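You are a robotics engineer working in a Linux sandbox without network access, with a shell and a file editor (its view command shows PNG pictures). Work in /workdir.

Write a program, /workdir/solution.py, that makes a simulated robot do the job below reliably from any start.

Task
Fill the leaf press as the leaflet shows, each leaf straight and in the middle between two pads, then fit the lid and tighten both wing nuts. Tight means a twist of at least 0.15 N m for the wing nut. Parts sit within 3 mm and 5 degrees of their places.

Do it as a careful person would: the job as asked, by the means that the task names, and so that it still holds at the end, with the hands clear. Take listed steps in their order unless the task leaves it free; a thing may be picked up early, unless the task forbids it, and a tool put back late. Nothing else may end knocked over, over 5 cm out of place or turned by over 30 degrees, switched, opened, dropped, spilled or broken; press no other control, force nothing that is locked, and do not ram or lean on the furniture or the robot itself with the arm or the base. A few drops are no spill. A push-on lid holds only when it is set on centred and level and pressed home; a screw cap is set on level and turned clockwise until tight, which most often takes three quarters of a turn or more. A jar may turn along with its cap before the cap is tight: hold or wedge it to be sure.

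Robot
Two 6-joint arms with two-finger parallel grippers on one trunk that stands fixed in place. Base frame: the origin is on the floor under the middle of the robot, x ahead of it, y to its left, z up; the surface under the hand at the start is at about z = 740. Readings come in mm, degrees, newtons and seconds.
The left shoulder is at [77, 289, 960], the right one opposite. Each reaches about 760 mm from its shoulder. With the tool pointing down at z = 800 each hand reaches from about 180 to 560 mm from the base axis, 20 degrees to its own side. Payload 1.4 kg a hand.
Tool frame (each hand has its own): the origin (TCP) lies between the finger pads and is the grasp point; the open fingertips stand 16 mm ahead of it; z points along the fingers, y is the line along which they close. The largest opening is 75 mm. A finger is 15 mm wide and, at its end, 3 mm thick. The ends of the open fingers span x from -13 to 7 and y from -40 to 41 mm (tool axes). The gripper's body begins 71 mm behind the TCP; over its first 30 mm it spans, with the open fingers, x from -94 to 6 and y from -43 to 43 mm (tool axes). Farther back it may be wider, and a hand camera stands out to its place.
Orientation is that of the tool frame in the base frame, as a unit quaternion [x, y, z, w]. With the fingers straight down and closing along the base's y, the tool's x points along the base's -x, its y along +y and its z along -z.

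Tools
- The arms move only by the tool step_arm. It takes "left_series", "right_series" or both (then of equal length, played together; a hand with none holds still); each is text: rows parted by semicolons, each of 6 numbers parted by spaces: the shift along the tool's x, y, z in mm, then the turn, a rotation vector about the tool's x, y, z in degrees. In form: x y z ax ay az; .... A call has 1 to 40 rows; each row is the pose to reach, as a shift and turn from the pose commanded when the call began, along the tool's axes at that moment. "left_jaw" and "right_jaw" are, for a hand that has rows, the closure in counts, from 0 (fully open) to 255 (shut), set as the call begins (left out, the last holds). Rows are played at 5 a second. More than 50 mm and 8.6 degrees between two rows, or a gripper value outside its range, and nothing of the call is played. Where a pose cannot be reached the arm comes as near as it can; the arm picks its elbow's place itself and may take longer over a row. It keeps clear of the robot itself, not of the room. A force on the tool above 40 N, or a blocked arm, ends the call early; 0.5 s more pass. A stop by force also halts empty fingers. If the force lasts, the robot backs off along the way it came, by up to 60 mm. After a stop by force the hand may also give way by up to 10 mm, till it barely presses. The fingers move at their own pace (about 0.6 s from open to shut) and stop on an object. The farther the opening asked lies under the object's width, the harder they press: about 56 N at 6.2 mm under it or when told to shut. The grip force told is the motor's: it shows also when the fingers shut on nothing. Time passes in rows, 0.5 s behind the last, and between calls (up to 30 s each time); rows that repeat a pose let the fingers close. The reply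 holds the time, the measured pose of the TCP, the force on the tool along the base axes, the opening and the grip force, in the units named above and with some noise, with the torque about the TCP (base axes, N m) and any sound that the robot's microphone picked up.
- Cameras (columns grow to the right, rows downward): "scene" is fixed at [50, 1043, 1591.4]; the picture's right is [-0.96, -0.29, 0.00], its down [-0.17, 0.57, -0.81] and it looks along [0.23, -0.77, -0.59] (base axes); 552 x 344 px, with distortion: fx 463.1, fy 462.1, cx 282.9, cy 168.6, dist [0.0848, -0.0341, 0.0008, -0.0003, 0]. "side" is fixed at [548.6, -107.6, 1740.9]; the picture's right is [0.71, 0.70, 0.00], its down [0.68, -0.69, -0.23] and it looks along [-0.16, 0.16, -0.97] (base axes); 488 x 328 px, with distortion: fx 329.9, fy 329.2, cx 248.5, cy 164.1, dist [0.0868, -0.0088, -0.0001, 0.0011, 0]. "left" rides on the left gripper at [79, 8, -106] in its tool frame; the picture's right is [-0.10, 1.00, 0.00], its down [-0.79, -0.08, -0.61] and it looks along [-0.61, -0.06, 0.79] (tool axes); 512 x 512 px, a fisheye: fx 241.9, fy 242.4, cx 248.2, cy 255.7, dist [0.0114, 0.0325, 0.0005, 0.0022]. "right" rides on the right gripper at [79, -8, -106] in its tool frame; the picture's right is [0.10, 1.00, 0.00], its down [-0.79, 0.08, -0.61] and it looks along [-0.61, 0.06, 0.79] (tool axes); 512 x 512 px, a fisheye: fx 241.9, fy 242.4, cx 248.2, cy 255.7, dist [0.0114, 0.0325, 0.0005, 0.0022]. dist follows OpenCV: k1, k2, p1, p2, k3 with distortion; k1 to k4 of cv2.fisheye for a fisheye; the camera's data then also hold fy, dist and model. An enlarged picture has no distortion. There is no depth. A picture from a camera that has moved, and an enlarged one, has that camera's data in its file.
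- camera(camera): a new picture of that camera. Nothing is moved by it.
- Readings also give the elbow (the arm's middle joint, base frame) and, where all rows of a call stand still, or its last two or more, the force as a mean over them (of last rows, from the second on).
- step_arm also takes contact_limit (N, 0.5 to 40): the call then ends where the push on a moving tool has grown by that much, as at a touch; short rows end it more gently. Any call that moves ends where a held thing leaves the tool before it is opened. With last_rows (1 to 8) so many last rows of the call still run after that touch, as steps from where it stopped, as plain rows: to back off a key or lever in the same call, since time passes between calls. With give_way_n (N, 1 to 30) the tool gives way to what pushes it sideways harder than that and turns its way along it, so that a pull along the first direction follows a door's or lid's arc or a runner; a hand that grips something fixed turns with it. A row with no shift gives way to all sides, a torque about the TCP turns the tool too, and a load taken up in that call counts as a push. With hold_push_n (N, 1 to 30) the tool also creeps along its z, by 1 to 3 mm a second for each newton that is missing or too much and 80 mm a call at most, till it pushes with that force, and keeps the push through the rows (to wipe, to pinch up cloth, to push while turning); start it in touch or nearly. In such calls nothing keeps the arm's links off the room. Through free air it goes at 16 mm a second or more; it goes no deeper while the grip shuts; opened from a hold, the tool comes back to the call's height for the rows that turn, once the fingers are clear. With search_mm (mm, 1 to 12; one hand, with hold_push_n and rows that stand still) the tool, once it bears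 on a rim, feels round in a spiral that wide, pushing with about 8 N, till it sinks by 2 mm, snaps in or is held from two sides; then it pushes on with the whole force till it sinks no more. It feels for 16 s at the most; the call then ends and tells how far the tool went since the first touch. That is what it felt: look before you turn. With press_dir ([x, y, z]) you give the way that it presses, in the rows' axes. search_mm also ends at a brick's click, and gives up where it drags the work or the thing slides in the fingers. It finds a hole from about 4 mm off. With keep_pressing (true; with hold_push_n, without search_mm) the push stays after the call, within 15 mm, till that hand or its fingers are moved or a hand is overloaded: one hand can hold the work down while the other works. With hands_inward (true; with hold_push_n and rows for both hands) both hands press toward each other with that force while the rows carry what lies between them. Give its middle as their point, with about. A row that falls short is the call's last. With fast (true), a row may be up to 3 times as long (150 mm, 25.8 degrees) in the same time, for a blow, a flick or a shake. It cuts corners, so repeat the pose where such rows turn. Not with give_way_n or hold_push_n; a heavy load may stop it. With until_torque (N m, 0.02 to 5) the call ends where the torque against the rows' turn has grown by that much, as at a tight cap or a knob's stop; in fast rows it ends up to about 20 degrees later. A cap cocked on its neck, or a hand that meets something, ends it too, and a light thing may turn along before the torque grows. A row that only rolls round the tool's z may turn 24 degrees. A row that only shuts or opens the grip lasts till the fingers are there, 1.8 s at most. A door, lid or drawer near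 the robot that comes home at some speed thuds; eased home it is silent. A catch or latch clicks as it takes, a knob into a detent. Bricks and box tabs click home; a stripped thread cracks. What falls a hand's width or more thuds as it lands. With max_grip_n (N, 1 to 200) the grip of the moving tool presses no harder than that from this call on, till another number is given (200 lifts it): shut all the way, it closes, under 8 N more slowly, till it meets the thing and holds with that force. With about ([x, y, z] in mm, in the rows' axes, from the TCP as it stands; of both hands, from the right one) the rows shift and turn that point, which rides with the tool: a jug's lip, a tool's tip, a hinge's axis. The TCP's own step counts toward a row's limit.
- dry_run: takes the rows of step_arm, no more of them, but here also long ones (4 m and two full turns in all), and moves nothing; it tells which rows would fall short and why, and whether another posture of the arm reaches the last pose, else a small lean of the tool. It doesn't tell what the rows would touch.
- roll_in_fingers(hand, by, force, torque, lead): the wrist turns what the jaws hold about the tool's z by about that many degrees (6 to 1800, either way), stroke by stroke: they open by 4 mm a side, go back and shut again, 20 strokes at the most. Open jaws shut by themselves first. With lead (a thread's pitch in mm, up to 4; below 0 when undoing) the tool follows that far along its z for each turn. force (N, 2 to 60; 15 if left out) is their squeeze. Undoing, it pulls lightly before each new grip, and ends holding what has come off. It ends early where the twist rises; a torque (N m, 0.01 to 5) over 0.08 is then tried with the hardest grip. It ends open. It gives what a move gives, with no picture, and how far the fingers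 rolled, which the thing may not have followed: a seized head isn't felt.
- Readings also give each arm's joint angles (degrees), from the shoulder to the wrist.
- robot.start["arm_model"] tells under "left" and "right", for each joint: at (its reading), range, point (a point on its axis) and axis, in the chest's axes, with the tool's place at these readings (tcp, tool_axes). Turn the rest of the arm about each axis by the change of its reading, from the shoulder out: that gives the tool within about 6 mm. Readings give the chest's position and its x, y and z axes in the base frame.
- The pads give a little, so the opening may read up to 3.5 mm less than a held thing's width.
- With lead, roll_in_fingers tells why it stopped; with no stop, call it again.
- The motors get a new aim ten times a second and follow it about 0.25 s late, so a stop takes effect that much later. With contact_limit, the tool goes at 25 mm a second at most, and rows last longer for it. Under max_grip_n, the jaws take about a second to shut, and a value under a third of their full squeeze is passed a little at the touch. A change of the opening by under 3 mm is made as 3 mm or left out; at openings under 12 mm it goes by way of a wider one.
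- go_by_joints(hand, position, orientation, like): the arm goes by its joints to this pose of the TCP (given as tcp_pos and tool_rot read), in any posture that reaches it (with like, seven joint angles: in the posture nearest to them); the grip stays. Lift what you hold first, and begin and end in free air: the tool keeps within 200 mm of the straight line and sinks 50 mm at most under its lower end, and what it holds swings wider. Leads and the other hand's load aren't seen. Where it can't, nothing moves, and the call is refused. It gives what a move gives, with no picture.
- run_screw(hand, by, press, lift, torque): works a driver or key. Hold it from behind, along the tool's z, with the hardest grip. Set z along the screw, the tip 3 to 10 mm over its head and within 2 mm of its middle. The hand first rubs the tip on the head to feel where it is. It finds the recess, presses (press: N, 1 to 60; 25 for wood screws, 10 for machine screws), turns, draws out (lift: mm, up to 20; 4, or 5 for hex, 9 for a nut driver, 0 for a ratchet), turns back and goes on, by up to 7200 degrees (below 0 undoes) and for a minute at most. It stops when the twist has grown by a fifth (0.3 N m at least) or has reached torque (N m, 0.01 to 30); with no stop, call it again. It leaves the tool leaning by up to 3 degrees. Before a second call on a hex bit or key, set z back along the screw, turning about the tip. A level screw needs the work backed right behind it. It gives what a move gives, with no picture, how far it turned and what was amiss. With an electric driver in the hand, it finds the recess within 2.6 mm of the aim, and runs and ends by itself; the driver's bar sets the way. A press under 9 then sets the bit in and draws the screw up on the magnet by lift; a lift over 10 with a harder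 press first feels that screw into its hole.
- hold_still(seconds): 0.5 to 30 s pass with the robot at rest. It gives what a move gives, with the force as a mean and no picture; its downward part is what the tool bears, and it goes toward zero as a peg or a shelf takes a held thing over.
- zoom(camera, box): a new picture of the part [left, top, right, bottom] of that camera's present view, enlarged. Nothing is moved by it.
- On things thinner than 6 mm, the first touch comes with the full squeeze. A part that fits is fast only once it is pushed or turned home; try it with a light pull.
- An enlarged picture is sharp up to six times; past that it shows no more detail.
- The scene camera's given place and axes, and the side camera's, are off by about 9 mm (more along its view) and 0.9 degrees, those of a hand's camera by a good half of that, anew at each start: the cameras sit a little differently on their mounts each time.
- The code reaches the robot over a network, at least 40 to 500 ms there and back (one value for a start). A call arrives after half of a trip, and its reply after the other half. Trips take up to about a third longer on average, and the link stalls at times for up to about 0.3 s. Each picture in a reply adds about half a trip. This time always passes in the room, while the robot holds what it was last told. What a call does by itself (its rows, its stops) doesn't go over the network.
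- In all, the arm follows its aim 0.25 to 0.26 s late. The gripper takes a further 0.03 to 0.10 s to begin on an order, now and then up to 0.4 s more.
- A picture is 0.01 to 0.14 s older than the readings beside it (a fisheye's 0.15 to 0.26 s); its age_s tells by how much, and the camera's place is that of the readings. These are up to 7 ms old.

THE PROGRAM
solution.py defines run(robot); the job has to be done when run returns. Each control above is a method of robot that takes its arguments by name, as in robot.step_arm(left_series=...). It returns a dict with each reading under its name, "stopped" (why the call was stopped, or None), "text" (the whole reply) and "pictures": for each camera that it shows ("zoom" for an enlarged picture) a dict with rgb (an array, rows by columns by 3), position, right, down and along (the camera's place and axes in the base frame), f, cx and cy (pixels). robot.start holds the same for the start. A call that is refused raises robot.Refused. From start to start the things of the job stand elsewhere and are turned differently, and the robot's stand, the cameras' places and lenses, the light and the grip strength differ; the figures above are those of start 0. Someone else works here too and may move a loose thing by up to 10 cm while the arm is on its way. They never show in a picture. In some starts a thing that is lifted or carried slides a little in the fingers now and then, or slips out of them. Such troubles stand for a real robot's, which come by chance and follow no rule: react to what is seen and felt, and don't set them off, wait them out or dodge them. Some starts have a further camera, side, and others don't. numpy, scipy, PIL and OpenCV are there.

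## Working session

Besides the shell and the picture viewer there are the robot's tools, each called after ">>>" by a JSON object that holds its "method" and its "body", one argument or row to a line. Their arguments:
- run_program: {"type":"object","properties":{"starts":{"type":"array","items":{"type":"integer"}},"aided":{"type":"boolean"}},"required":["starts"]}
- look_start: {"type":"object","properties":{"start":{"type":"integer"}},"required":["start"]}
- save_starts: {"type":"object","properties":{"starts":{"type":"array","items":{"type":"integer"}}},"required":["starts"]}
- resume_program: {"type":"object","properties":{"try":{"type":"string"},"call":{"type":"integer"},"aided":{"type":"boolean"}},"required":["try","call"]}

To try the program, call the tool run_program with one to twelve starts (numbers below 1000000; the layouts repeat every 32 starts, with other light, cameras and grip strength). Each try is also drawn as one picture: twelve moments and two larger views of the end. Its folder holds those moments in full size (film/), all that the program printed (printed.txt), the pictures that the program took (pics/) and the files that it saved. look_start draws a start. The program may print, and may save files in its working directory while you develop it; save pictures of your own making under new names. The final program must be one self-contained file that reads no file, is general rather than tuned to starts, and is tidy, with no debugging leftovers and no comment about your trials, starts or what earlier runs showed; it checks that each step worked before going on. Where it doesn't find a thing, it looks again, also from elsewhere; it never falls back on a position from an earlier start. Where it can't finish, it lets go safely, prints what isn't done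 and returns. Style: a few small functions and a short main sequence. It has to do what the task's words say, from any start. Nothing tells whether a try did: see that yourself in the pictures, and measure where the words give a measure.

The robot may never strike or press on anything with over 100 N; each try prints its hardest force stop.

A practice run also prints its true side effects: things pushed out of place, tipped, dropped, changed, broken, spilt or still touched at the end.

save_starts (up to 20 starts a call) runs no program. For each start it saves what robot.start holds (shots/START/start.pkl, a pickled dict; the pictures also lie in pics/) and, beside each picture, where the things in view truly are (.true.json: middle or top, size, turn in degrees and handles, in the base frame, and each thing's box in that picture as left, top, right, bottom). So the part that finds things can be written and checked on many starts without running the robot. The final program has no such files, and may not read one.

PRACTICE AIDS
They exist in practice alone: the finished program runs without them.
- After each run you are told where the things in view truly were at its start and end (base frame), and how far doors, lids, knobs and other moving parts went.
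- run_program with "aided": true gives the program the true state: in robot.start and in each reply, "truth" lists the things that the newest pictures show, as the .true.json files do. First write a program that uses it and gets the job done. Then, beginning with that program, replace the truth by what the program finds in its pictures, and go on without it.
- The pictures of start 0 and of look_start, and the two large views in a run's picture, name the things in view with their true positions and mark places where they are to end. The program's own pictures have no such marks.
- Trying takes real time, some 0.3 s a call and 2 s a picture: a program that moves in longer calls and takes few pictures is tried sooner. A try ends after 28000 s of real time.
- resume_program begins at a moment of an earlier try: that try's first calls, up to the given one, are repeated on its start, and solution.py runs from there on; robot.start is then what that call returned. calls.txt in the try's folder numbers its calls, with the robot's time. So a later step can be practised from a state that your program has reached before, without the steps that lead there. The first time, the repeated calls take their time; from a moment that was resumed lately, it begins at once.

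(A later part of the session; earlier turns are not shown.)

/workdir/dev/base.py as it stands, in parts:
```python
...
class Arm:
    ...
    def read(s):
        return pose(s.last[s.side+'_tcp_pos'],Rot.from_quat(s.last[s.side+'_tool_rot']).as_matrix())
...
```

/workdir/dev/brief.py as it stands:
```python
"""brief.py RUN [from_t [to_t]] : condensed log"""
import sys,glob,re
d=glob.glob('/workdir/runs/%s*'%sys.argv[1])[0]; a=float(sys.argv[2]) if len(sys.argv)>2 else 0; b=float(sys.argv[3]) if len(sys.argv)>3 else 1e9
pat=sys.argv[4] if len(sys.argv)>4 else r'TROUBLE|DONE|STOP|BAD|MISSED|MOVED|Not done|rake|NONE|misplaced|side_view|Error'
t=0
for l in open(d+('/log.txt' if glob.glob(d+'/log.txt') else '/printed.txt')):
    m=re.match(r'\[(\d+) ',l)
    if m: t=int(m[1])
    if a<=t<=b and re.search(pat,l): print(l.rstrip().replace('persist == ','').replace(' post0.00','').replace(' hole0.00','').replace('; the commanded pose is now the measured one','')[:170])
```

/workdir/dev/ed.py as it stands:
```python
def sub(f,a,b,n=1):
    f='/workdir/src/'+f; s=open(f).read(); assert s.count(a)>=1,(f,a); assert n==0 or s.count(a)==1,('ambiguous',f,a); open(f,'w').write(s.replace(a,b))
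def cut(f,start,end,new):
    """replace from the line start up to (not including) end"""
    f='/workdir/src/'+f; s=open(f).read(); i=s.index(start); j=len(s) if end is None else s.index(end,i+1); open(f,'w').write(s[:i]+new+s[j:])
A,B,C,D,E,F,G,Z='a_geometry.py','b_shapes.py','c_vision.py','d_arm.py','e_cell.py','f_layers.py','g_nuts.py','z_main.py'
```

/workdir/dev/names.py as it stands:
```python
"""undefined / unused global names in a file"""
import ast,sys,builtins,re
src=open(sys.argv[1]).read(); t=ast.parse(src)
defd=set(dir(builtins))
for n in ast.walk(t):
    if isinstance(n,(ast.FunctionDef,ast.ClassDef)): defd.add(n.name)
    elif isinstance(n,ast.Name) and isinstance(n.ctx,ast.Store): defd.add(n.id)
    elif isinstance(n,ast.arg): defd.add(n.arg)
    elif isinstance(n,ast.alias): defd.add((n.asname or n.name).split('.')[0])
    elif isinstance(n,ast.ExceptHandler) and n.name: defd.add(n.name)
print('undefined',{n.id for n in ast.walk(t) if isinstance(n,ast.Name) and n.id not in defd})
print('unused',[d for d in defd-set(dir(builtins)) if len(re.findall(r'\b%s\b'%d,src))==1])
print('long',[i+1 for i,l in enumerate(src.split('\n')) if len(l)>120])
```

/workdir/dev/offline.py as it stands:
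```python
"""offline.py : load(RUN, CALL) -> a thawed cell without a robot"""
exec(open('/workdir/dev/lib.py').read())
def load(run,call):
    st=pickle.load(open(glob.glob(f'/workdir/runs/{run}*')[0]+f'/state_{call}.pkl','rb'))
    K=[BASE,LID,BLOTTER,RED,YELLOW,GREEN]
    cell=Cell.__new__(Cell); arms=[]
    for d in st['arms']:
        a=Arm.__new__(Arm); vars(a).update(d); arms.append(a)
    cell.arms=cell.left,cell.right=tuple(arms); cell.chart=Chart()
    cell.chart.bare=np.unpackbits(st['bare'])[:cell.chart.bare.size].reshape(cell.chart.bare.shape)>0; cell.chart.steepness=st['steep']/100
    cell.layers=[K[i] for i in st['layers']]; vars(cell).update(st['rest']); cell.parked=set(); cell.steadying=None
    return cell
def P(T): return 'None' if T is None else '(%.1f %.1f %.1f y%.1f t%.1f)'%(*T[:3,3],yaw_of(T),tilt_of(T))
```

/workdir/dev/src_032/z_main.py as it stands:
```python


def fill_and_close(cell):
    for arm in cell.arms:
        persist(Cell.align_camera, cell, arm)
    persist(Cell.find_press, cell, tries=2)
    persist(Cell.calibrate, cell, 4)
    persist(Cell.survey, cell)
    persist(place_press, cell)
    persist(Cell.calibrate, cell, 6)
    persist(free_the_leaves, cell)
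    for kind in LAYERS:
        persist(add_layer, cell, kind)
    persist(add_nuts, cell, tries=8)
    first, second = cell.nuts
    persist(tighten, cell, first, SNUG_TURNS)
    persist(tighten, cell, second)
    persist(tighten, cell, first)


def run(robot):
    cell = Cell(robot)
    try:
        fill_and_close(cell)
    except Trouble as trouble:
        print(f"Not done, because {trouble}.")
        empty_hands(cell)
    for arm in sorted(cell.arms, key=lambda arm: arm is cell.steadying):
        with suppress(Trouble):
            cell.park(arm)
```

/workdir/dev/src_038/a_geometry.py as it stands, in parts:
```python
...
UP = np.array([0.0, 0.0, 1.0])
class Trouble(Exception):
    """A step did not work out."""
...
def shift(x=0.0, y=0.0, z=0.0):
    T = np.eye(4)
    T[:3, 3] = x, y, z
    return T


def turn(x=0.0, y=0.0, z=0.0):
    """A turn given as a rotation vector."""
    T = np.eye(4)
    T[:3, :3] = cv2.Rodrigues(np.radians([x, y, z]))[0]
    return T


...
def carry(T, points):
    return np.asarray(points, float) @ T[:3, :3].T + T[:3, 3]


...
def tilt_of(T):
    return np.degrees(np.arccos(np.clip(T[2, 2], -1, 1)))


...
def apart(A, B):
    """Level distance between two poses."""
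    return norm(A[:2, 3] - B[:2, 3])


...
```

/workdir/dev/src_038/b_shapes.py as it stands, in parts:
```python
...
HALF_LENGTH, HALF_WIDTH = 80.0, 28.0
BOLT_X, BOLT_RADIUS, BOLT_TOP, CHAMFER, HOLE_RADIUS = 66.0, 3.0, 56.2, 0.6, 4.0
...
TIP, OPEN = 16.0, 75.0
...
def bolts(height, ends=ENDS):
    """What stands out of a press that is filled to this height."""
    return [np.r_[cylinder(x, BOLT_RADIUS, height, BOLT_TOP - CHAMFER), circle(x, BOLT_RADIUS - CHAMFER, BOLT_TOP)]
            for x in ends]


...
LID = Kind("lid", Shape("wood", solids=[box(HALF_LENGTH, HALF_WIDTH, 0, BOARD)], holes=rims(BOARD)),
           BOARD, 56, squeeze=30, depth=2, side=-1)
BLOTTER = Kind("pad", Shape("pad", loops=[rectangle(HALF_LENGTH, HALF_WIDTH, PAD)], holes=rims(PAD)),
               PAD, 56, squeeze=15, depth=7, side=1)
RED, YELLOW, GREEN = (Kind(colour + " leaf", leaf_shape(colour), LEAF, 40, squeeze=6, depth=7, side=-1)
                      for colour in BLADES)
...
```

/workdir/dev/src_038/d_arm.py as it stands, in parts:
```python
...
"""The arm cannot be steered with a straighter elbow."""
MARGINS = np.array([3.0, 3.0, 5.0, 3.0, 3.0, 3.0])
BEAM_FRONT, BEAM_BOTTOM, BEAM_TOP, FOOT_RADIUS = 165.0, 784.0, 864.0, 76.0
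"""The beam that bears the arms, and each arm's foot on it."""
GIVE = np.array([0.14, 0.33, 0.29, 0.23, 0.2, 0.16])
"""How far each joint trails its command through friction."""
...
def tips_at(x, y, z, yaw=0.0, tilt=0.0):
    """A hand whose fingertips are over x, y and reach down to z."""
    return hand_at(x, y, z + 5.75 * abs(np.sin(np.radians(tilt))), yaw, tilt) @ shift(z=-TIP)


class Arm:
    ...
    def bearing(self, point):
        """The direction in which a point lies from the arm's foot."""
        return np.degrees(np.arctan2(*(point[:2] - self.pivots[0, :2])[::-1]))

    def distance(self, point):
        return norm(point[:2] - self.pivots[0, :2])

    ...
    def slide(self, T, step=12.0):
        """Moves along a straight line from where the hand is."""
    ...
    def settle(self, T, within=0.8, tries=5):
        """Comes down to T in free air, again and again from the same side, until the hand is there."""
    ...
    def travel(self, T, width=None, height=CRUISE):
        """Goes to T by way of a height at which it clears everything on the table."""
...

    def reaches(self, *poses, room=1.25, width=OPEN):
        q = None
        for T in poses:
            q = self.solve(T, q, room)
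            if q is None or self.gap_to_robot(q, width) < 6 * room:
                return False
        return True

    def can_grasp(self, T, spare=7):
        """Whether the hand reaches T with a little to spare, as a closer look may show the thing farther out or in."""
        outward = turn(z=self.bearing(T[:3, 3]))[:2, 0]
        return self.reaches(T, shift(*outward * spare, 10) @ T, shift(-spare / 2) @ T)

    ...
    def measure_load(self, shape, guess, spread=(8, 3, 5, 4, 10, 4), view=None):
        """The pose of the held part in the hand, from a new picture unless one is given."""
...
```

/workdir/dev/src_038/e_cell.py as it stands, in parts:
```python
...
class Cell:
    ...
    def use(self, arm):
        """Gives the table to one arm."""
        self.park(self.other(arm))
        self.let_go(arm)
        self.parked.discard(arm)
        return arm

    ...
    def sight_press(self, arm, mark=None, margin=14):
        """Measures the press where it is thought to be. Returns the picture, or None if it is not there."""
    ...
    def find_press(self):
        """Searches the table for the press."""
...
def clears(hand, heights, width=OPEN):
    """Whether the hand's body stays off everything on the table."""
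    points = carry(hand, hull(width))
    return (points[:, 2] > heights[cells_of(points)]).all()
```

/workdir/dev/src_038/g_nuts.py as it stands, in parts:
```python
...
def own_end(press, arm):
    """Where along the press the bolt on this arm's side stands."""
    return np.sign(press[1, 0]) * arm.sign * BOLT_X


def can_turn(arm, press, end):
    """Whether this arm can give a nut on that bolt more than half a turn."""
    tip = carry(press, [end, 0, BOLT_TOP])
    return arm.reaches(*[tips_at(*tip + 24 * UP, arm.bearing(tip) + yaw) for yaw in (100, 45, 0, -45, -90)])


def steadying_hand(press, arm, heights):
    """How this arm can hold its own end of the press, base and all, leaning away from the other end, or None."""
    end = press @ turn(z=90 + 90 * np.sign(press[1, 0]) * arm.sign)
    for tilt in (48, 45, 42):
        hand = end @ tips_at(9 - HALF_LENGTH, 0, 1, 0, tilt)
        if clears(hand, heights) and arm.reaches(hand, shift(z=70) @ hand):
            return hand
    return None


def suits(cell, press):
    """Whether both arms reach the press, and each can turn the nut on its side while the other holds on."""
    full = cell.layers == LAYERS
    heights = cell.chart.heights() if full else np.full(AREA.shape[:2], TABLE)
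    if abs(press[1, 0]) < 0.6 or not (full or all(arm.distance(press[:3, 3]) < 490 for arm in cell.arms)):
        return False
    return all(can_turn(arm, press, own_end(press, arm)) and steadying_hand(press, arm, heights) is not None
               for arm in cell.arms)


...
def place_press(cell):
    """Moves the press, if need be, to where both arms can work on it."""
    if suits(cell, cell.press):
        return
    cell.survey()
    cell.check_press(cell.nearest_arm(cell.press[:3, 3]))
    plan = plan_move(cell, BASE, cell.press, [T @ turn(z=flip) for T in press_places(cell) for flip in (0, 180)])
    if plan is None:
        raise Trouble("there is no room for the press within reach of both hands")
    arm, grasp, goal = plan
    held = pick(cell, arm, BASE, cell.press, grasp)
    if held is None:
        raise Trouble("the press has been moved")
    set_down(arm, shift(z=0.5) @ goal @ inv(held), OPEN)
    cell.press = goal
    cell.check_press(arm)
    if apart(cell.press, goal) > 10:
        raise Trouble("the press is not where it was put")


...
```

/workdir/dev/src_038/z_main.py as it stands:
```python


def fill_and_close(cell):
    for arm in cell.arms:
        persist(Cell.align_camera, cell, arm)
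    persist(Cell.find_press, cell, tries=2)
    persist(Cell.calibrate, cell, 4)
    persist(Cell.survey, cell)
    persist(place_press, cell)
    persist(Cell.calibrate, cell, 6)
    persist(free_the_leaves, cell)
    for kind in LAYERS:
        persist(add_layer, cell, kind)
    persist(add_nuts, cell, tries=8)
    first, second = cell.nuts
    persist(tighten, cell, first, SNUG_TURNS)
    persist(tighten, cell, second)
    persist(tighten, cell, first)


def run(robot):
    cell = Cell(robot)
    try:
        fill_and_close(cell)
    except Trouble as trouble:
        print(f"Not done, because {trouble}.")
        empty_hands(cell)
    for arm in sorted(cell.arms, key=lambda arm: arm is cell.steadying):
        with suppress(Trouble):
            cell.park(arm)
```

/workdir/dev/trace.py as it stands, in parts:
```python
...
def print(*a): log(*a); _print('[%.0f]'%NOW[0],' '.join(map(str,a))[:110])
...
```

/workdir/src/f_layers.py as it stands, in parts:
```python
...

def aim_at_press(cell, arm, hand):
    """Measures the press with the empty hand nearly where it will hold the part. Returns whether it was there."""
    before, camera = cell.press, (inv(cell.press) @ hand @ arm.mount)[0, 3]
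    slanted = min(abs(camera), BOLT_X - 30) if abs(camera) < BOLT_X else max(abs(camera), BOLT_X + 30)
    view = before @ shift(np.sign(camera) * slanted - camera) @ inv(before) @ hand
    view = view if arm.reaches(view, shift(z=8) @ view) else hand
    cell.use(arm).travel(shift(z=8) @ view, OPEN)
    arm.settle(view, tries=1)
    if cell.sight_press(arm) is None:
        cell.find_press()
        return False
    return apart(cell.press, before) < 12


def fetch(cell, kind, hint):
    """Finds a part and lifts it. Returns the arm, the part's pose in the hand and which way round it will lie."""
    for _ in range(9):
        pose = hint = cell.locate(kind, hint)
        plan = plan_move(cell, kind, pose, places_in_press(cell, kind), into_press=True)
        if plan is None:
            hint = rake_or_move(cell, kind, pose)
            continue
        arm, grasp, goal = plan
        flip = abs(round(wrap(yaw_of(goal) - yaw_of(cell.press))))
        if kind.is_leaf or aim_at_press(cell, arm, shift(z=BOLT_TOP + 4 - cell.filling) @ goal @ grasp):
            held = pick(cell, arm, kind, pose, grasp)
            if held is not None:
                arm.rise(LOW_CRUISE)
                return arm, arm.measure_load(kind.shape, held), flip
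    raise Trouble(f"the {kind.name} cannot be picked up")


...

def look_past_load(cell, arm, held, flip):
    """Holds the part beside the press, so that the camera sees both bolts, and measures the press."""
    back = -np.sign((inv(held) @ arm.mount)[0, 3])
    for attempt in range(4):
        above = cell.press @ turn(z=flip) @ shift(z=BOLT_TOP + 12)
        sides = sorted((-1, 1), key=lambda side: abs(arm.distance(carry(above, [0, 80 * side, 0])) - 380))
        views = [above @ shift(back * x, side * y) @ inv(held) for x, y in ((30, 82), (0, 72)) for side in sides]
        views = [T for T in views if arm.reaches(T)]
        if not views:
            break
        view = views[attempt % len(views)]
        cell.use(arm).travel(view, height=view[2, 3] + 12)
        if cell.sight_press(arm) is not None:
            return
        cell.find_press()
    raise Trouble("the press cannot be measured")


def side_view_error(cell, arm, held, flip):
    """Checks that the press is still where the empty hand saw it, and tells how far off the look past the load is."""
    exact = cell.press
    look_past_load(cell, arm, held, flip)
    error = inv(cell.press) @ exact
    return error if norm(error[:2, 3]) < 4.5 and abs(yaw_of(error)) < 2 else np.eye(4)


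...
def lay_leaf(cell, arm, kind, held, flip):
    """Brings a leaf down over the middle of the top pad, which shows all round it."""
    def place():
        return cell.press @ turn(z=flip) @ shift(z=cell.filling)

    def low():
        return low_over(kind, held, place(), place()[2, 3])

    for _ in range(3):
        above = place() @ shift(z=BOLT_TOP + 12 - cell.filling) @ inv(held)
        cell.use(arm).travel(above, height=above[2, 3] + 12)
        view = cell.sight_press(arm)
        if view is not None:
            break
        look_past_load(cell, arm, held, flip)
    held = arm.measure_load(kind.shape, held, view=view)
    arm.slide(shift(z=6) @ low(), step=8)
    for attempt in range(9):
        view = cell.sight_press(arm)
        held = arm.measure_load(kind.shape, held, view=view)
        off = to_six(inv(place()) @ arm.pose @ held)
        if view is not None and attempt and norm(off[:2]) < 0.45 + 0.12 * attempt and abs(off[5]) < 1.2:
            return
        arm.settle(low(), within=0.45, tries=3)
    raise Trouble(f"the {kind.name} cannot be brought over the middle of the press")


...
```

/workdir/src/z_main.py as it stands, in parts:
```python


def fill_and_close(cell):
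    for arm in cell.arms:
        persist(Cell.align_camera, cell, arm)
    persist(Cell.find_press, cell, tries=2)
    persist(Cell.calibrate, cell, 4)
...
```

View /workdir/view/t.png

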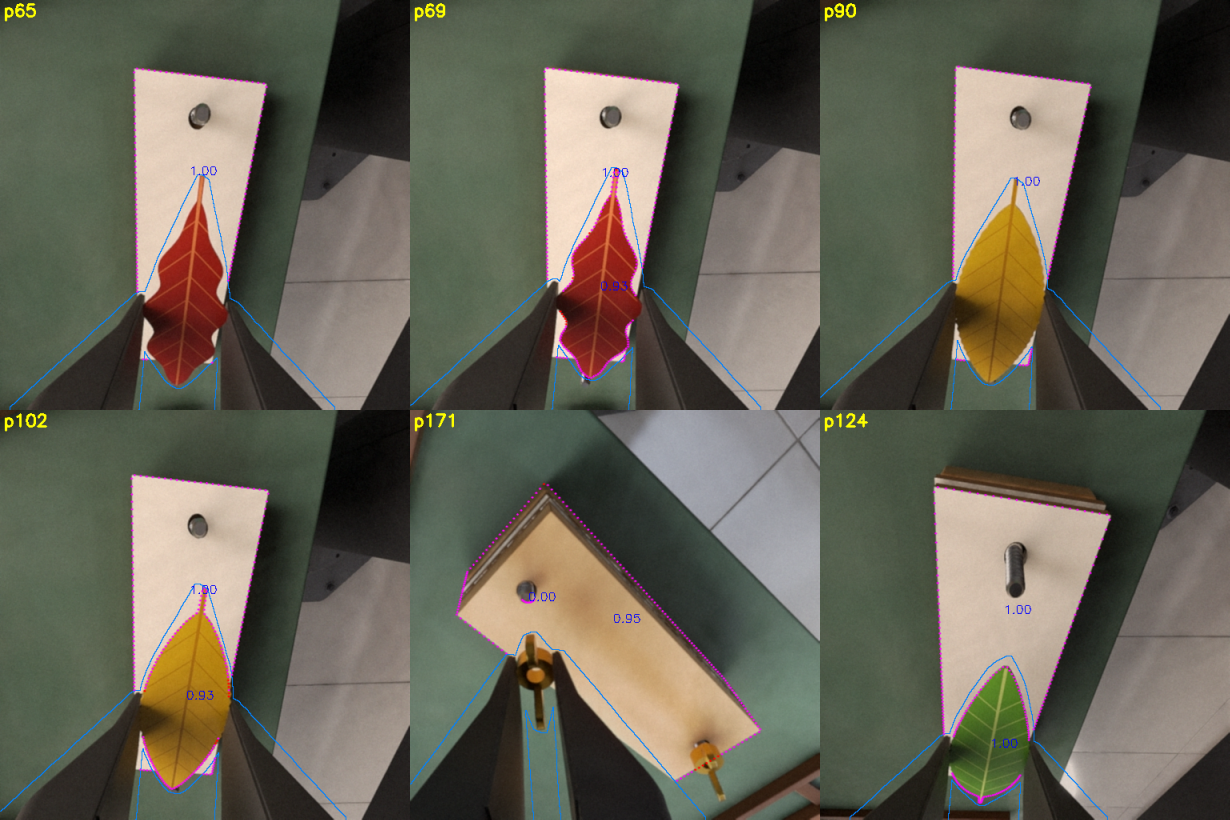

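```bash
cd /workdir; cat > /tmp/e1.py <<'EOF'
exec(open('/workdir/dev/ed.py').read())
cut(F,'def aim_at_press(','def fetch(','''def askance(cell, arm, hand):
    """This pose of the hand, shifted along the press so that the camera does not look straight down a bolt."""
    camera = (inv(cell.press) @ hand @ arm.mount)[0, 3]
    inner, outer = min(abs(camera), BOLT_X - 30), max(abs(camera), BOLT_X + 30)
    views = [cell.press @ shift(np.sign(camera) * x - camera) @ inv(cell.press) @ hand
             for x in ((inner, outer) if abs(camera) < BOLT_X else (outer, inner))]
    return next((T for T in views if arm.reaches(T, shift(z=8) @ T)), hand)


def aim_at_press(cell, arm, hand):
    """Measures the press with the empty hand nearly where it will hold the part. Returns whether it was there."""
    before, view = cell.press, askance(cell, arm, hand)
    cell.use(arm).travel(shift(z=8) @ view, OPEN)
    arm.settle(view, tries=1)
    if cell.sight_press(arm) is None:
        cell.find_press()
        return False
    return apart(cell.press, before) < 12


''')
cut(F,'def look_past_load(','def side_view_error(','''def side_views(cell, arm, held, flip):
    """Hands that hold the part beside the press, so that the camera sees both bolts. They lean only if they must."""
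    back = -np.sign((inv(held) @ arm.mount)[0, 3])
    above = cell.press @ turn(z=flip) @ shift(z=BOLT_TOP + 12)
    sides = sorted((-1, 1), key=lambda side: abs(arm.distance(carry(above, [0, 80 * side, 0])) - 380))
    views = (above @ shift(back * x, side * y, lean / 2) @ turn(x=side * lean) @ inv(held)
             for lean, (x, y), side in product((0, 12, 24), ((30, 82), (0, 72)), sides))
    return [T for T in views if arm.reaches(T)]


def look_past_load(cell, arm, held, flip):
    """Measures the press with a part in the hand, unless there is no room beside it."""
    for attempt in range(4):
        views = side_views(cell, arm, held, flip)
        if not views:
            return
        view = views[attempt % len(views)]
        cell.use(arm).travel(view, height=view[2, 3] + 12)
        if cell.sight_press(arm) is not None:
            return
        cell.find_press()
    raise Trouble("the press cannot be measured")


''')
sub(F,'''    for _ in range(3):
        above = place() @ shift(z=BOLT_TOP + 12 - cell.filling) @ inv(held)
        cell.use(arm).travel(above, height=above[2, 3] + 12)
        view = cell.sight_press(arm)
        if view is not None:
            break
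        look_past_load(cell, arm, held, flip)
    held = arm.measure_load(kind.shape, held, view=view)
    arm.slide(shift(z=6) @ low(), step=8)
''','''    def high():
        return place() @ shift(z=BOLT_TOP + 12 - cell.filling) @ inv(held)

    for _ in range(2):
        cell.use(arm).travel(askance(cell, arm, high()), height=high()[2, 3] + 12)
        view = cell.sight_press(arm)
        if view is not None:
            break
        look_past_load(cell, arm, held, flip)
    held = arm.measure_load(kind.shape, held, view=view)
    arm.slide(high(), step=20)
    arm.slide(shift(z=6) @ low(), step=8)
''')
sub(G,'''def can_turn(arm, press, end):
    """Whether this arm can give a nut on that bolt more than half a turn."""
    tip = carry(press, [end, 0, BOLT_TOP])
    return arm.reaches(*[tips_at(*tip + 24 * UP, arm.bearing(tip) + yaw) for yaw in (100, 45, 0, -45, -90)])


def steadying_hand(press, arm, heights):
    """How this arm can hold its own end of the press, base and all, leaning away from the other end, or None."""
    end = press @ turn(z=90 + 90 * np.sign(press[1, 0]) * arm.sign)
    for tilt in (48, 45, 42):
        hand = end @ tips_at(9 - HALF_LENGTH, 0, 1, 0, tilt)
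        if clears(hand, heights) and arm.reaches(hand, shift(z=70) @ hand):
            return hand
    return None


def suits(cell, press):
''','''def can_turn(arm, press, end, room=SCANT):
    """Whether this arm can give a nut on that bolt more than half a turn."""
    tip = carry(press, [end, 0, BOLT_TOP])
    return arm.reaches(*[tips_at(*tip + 24 * UP, arm.bearing(tip) + yaw) for yaw in (100, 45, 0, -45, -90)], room=room)


def steadying_hand(press, arm, heights, least_room=SCANT):
    """How this arm can hold its own end of the press, base and all, leaning away from the other end, or None."""
    end = press @ turn(z=90 + 90 * np.sign(press[1, 0]) * arm.sign)
    for room, tilt in product((AMPLE, least_room), (48, 45, 42)):
        hand = end @ tips_at(9 - HALF_LENGTH, 0, 1, 0, tilt)
        if clears(hand, heights) and arm.reaches(hand, shift(z=70) @ hand, room=room):
            return hand
    return None


def suits(cell, press, room=AMPLE):
''')
sub(G,'''    return all(can_turn(arm, press, own_end(press, arm)) and steadying_hand(press, arm, heights) is not None
               for arm in cell.arms)''','''    return all(can_turn(arm, press, own_end(press, arm), room) and steadying_hand(press, arm, heights, room) is not None
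               for arm in cell.arms)''')
sub(G,'''    if suits(cell, cell.press):
        return''','''    if suits(cell, cell.press, SCANT if cell.layers else AMPLE):
        return''')
sub(D,'''MARGINS = np.array([3.0, 3.0, 5.0, 3.0, 3.0, 3.0])
''','''MARGINS = np.array([3.0, 3.0, 5.0, 3.0, 3.0, 3.0])
AMPLE, SCANT = 1.25, 0.8
"""What share of these margins to the joints' limits a plan leaves, and what will do once things are in place."""
''')
sub(D,'def reaches(self, *poses, room=1.25, width=OPEN):','def reaches(self, *poses, room=AMPLE, width=OPEN):')
EOF
python /tmp/e1.py; dev/mk.sh dev/trace.py src/z_main.py; cat dev/lib.py | head -30; python dev/brief.py 038_start19 700 2000 'TROUBLE|plan_move|measure_load|DONE|sight_press' | head -30
```

```text
import glob,pickle,sys,os,json
for f in sorted(glob.glob('/workdir/src/[a-y]_*.py')): exec(compile(open(f).read(),f,'exec'))
sys.path.insert(0,'/workdir/dev')
from tile import tile
class Fake:
    def __init__(s,i): s.start=pickle.load(open(f'/workdir/shots/{i}/start.pkl','rb'))
def truth(i):
    T={}
    for f in glob.glob(f'/workdir/shots/{i}/pics/*.true.json'):
        for t in json.load(open(f))['things']: T[(t['name'],tuple(t['centre']))]=t
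    return list(T.values())
exec(open('/workdir/dev/show.py').read())
[703 p132] sight_press right (277.7 141.5 742.4 y81.6 t0.0) top(277.0 141.0 744.0 y81.5 t0.7) s0.99 bolts 0.99 tip0.97 off[-0.4  0.7  1.3 -0.2]
[717 p134] measure_load [-1.12  0.06  0.38 -0.43 -0.01  1.06] w55.5 s1.00 r0.05 hole1.00
[717 p134] TROUBLE in look_past_load : the press cannot be measured
[732 p135] plan_move lid (445.0 -92.6 751.4 y-101.1 t7.8) right at3 tilt-10 -> (277.7 141.5 778.4 y-98.4 t0.0)
[739 p136] sight_press right (277.6 141.3 742.5 y81.7 t0.0) top(276.9 140.7 744.6 y81.6 t0.8) s1.00 bolts 0.99 tip1.00 off[-0.5  0.6  1.6 -0.1]
[753 p138] measure_load [ 0.86  1.23 -0.04  0.33 -0.08 -0.04] w55.5 s1.00 r0.05 hole1.00
[753 p138] TROUBLE in look_past_load : the press cannot be measured
[768 p139] plan_move lid (443.9 -93.0 751.2 y-100.6 t7.6) right at3 tilt-10 -> (277.6 141.3 778.5 y-98.3 t0.0)
[774 p140] sight_press right (277.8 141.5 742.4 y81.7 t0.0) top(277.0 141.0 744.3 y81.6 t0.9) s0.99 bolts 0.98 tip0.97 off[-0.6  0.8  1.6 -0.1]
[786 p142] measure_load [ 0.47  0.9   0.01  0.27 -0.23 -0.24] w55.5 s1.00 r0.06 hole1.00
[786 p142] TROUBLE in look_past_load : the press cannot be measured
[801 p143] plan_move lid (442.3 -92.4 751.2 y-100.7 t7.6) right at3 tilt-10 -> (277.8 141.5 778.4 y-98.3 t0.0)
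[807 p144] sight_press right (277.9 141.4 742.3 y81.7 t0.0) top(277.2 140.9 744.0 y81.6 t0.8) s0.99 bolts 0.98 tip0.97 off[-0.5  0.7  1.5 -0.1]
[820 p146] measure_load [-0.15  1.07 -0.21  0.39 -0.17 -0.29] w55.5 s1.00 r0.05 hole1.00
[820 p146] TROUBLE in look_past_load : the press cannot be measured
[834 p147] plan_move lid (444.6 -90.0 751.5 y-100.5 t7.8) right at3 tilt-10 -> (277.9 141.4 778.3 y-98.3 t0.0)
[840 p148] sight_press right (277.8 141.3 742.4 y81.7 t0.0) top(277.0 140.7 744.1 y81.6 t0.8) s0.99 bolts 0.98 tip0.94 off[-0.6  0.7  1.4 -0.1]
[852 p150] measure_load [ 0.1   0.49  0.22  0.39 -0.2  -0.1 ] w55.5 s0.99 r0.06 hole0.96
[852 p150] TROUBLE in look_past_load : the press cannot be measured
```

```bash
cd /workdir; cat > /tmp/t1.py <<'EOF'
exec(open('/workdir/dev/offline.py').read())
for run,call,kinds in (('038_start19',360,(LID,BLOTTER,RED)),('038_start15',145,(LID,BLOTTER,RED))):
    c=load(run,call); print(run,P(c.press),'suits',suits(c,c.press),suits(c,c.press,SCANT))
    for arm in c.arms:
        for kind in kinds:
            out=[]
            for flip in (0,180):
                for tilt in (-20,-10,0,10,20):
                    g=tips_at(0,0,-kind.depth,0,tilt); goal=c.press@turn(z=flip)@shift(z=c.filling)
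                    if not(arm.reaches(goal@g) and arm.can_grasp(shift(z=BOLT_TOP+2-c.filling)@goal@g,12)): continue
                    vs=side_views(c,arm,inv(g),flip); h=shift(z=BOLT_TOP+12-c.filling)@goal@g
                    a=askance(c,arm,h)
                    out.append('f%d t%d: %d views lean %s ask %.0f cam %.0f'%(flip,tilt,len(vs),'%.0f'%tilt_of(vs[0]@inv(g)) if vs else '-',apart(a,h),(inv(c.press)@a@arm.mount)[0,3]))
            print(' ',arm.side,kind.name,out)
EOF
python /tmp/t1.py
```

```text
038_start19 (277.4 140.2 742.6 y81.2 t0.0) suits False False
  left lid ['f0 t-20: 9 views lean 0 ask 2 cam -36', 'f0 t-10: 9 views lean 0 ask 24 cam -36', 'f0 t0: 9 views lean 0 ask 15 cam -96', 'f0 t10: 8 views lean 0 ask 0 cam -99', 'f180 t-20: 6 views lean 0 ask 2 cam 36', 'f180 t-10: 7 views lean 0 ask 24 cam 36', 'f180 t0: 7 views lean 0 ask 15 cam 96', 'f180 t10: 8 views lean 0 ask 0 cam 99', 'f180 t20: 8 views lean 0 ask 0 cam 114']
  left pad ['f0 t-20: 8 views lean 0 ask 2 cam -36', 'f0 t-10: 8 views lean 0 ask 24 cam -36', 'f0 t0: 7 views lean 0 ask 15 cam -96', 'f0 t10: 7 views lean 0 ask 0 cam -99', 'f180 t-20: 6 views lean 0 ask 2 cam 36', 'f180 t-10: 7 views lean 0 ask 24 cam 36', 'f180 t0: 7 views lean 0 ask 15 cam 96', 'f180 t10: 8 views lean 0 ask 0 cam 99', 'f180 t20: 8 views lean 0 ask 0 cam 114']
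  left red leaf ['f0 t-20: 8 views lean 0 ask 2 cam -36', 'f0 t-10: 8 views lean 0 ask 24 cam -36', 'f0 t0: 7 views lean 0 ask 15 cam -96', 'f0 t10: 7 views lean 0 ask 0 cam -99', 'f180 t-20: 6 views lean 0 ask 2 cam 36', 'f180 t-10: 7 views lean 0 ask 24 cam 36', 'f180 t0: 7 views lean 0 ask 15 cam 96', 'f180 t10: 8 views lean 0 ask 0 cam 99', 'f180 t20: 8 views lean 0 ask 0 cam 114']
  right lid ['f0 t10: 4 views lean 12 ask 0 cam -105', 'f0 t20: 7 views lean 0 ask 0 cam -122']
  right pad ['f0 t10: 4 views lean 0 ask 0 cam -105', 'f0 t20: 6 views lean 0 ask 0 cam -122']
  right red leaf ['f0 t10: 4 views lean 0 ask 0 cam -105', 'f0 t20: 6 views lean 0 ask 0 cam -122']
038_start15 (291.6 87.1 743.8 y80.5 t0.0) suits True True
  left lid ['f0 t-20: 8 views lean 0 ask 0 cam -34', 'f0 t-10: 7 views lean 0 ask 24 cam -36', 'f180 t-20: 7 views lean 0 ask 0 cam 34', 'f180 t-10: 8 views lean 0 ask 24 cam 36', 'f180 t0: 8 views lean 0 ask 12 cam 96', 'f180 t10: 7 views lean 0 ask 0 cam 105', 'f180 t20: 7 views lean 0 ask 0 cam 123']
  left pad ['f0 t-20: 7 views lean 0 ask 0 cam -34', 'f0 t-10: 7 views lean 0 ask 24 cam -36', 'f180 t-20: 7 views lean 0 ask 0 cam 34', 'f180 t-10: 7 views lean 0 ask 24 cam 36', 'f180 t0: 7 views lean 0 ask 12 cam 96', 'f180 t10: 7 views lean 0 ask 0 cam 105', 'f180 t20: 6 views lean 0 ask 0 cam 123']
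  left red leaf ['f0 t-20: 7 views lean 0 ask 0 cam -34', 'f0 t-10: 7 views lean 0 ask 24 cam -36', 'f180 t-20: 7 views lean 0 ask 0 cam 34', 'f180 t-10: 7 views lean 0 ask 24 cam 36', 'f180 t0: 7 views lean 0 ask 12 cam 96', 'f180 t10: 7 views lean 0 ask 0 cam 105', 'f180 t20: 6 views lean 0 ask 0 cam 123']
  right lid ['f0 t0: 3 views lean 12 ask 25 cam -96', 'f0 t10: 6 views lean 0 ask 5 cam -96', 'f0 t20: 6 views lean 0 ask 0 cam -107']
  right pad ['f0 t0: 3 views lean 12 ask 25 cam -96', 'f0 t10: 6 views lean 0 ask 5 cam -96', 'f0 t20: 6 views lean 0 ask 0 cam -107']
  right red leaf ['f0 t0: 3 views lean 12 ask 25 cam -96', 'f0 t10: 6 views lean 0 ask 5 cam -96', 'f0 t20: 6 views lean 0 ask 0 cam -107']
```

```bash
cd /workdir; rm -rf dev/src_039; cp -r src dev/src_039; python dev/names.py solution.py | tail -5; df -h /workdir | tail -1
```

```text
undefined set()
unused ['__getattr__', 'sys', 'thaw']
long [2042, 2043, 2061, 2066, 2069, 2070, 2074, 2078, 2079, 2080, 2097, 2098, 2099, 2100, 2106, 2107, 2109, 2110, 2122, 2128, 2132]
/dev/vda        252G  6.2G   75G   8% /
```

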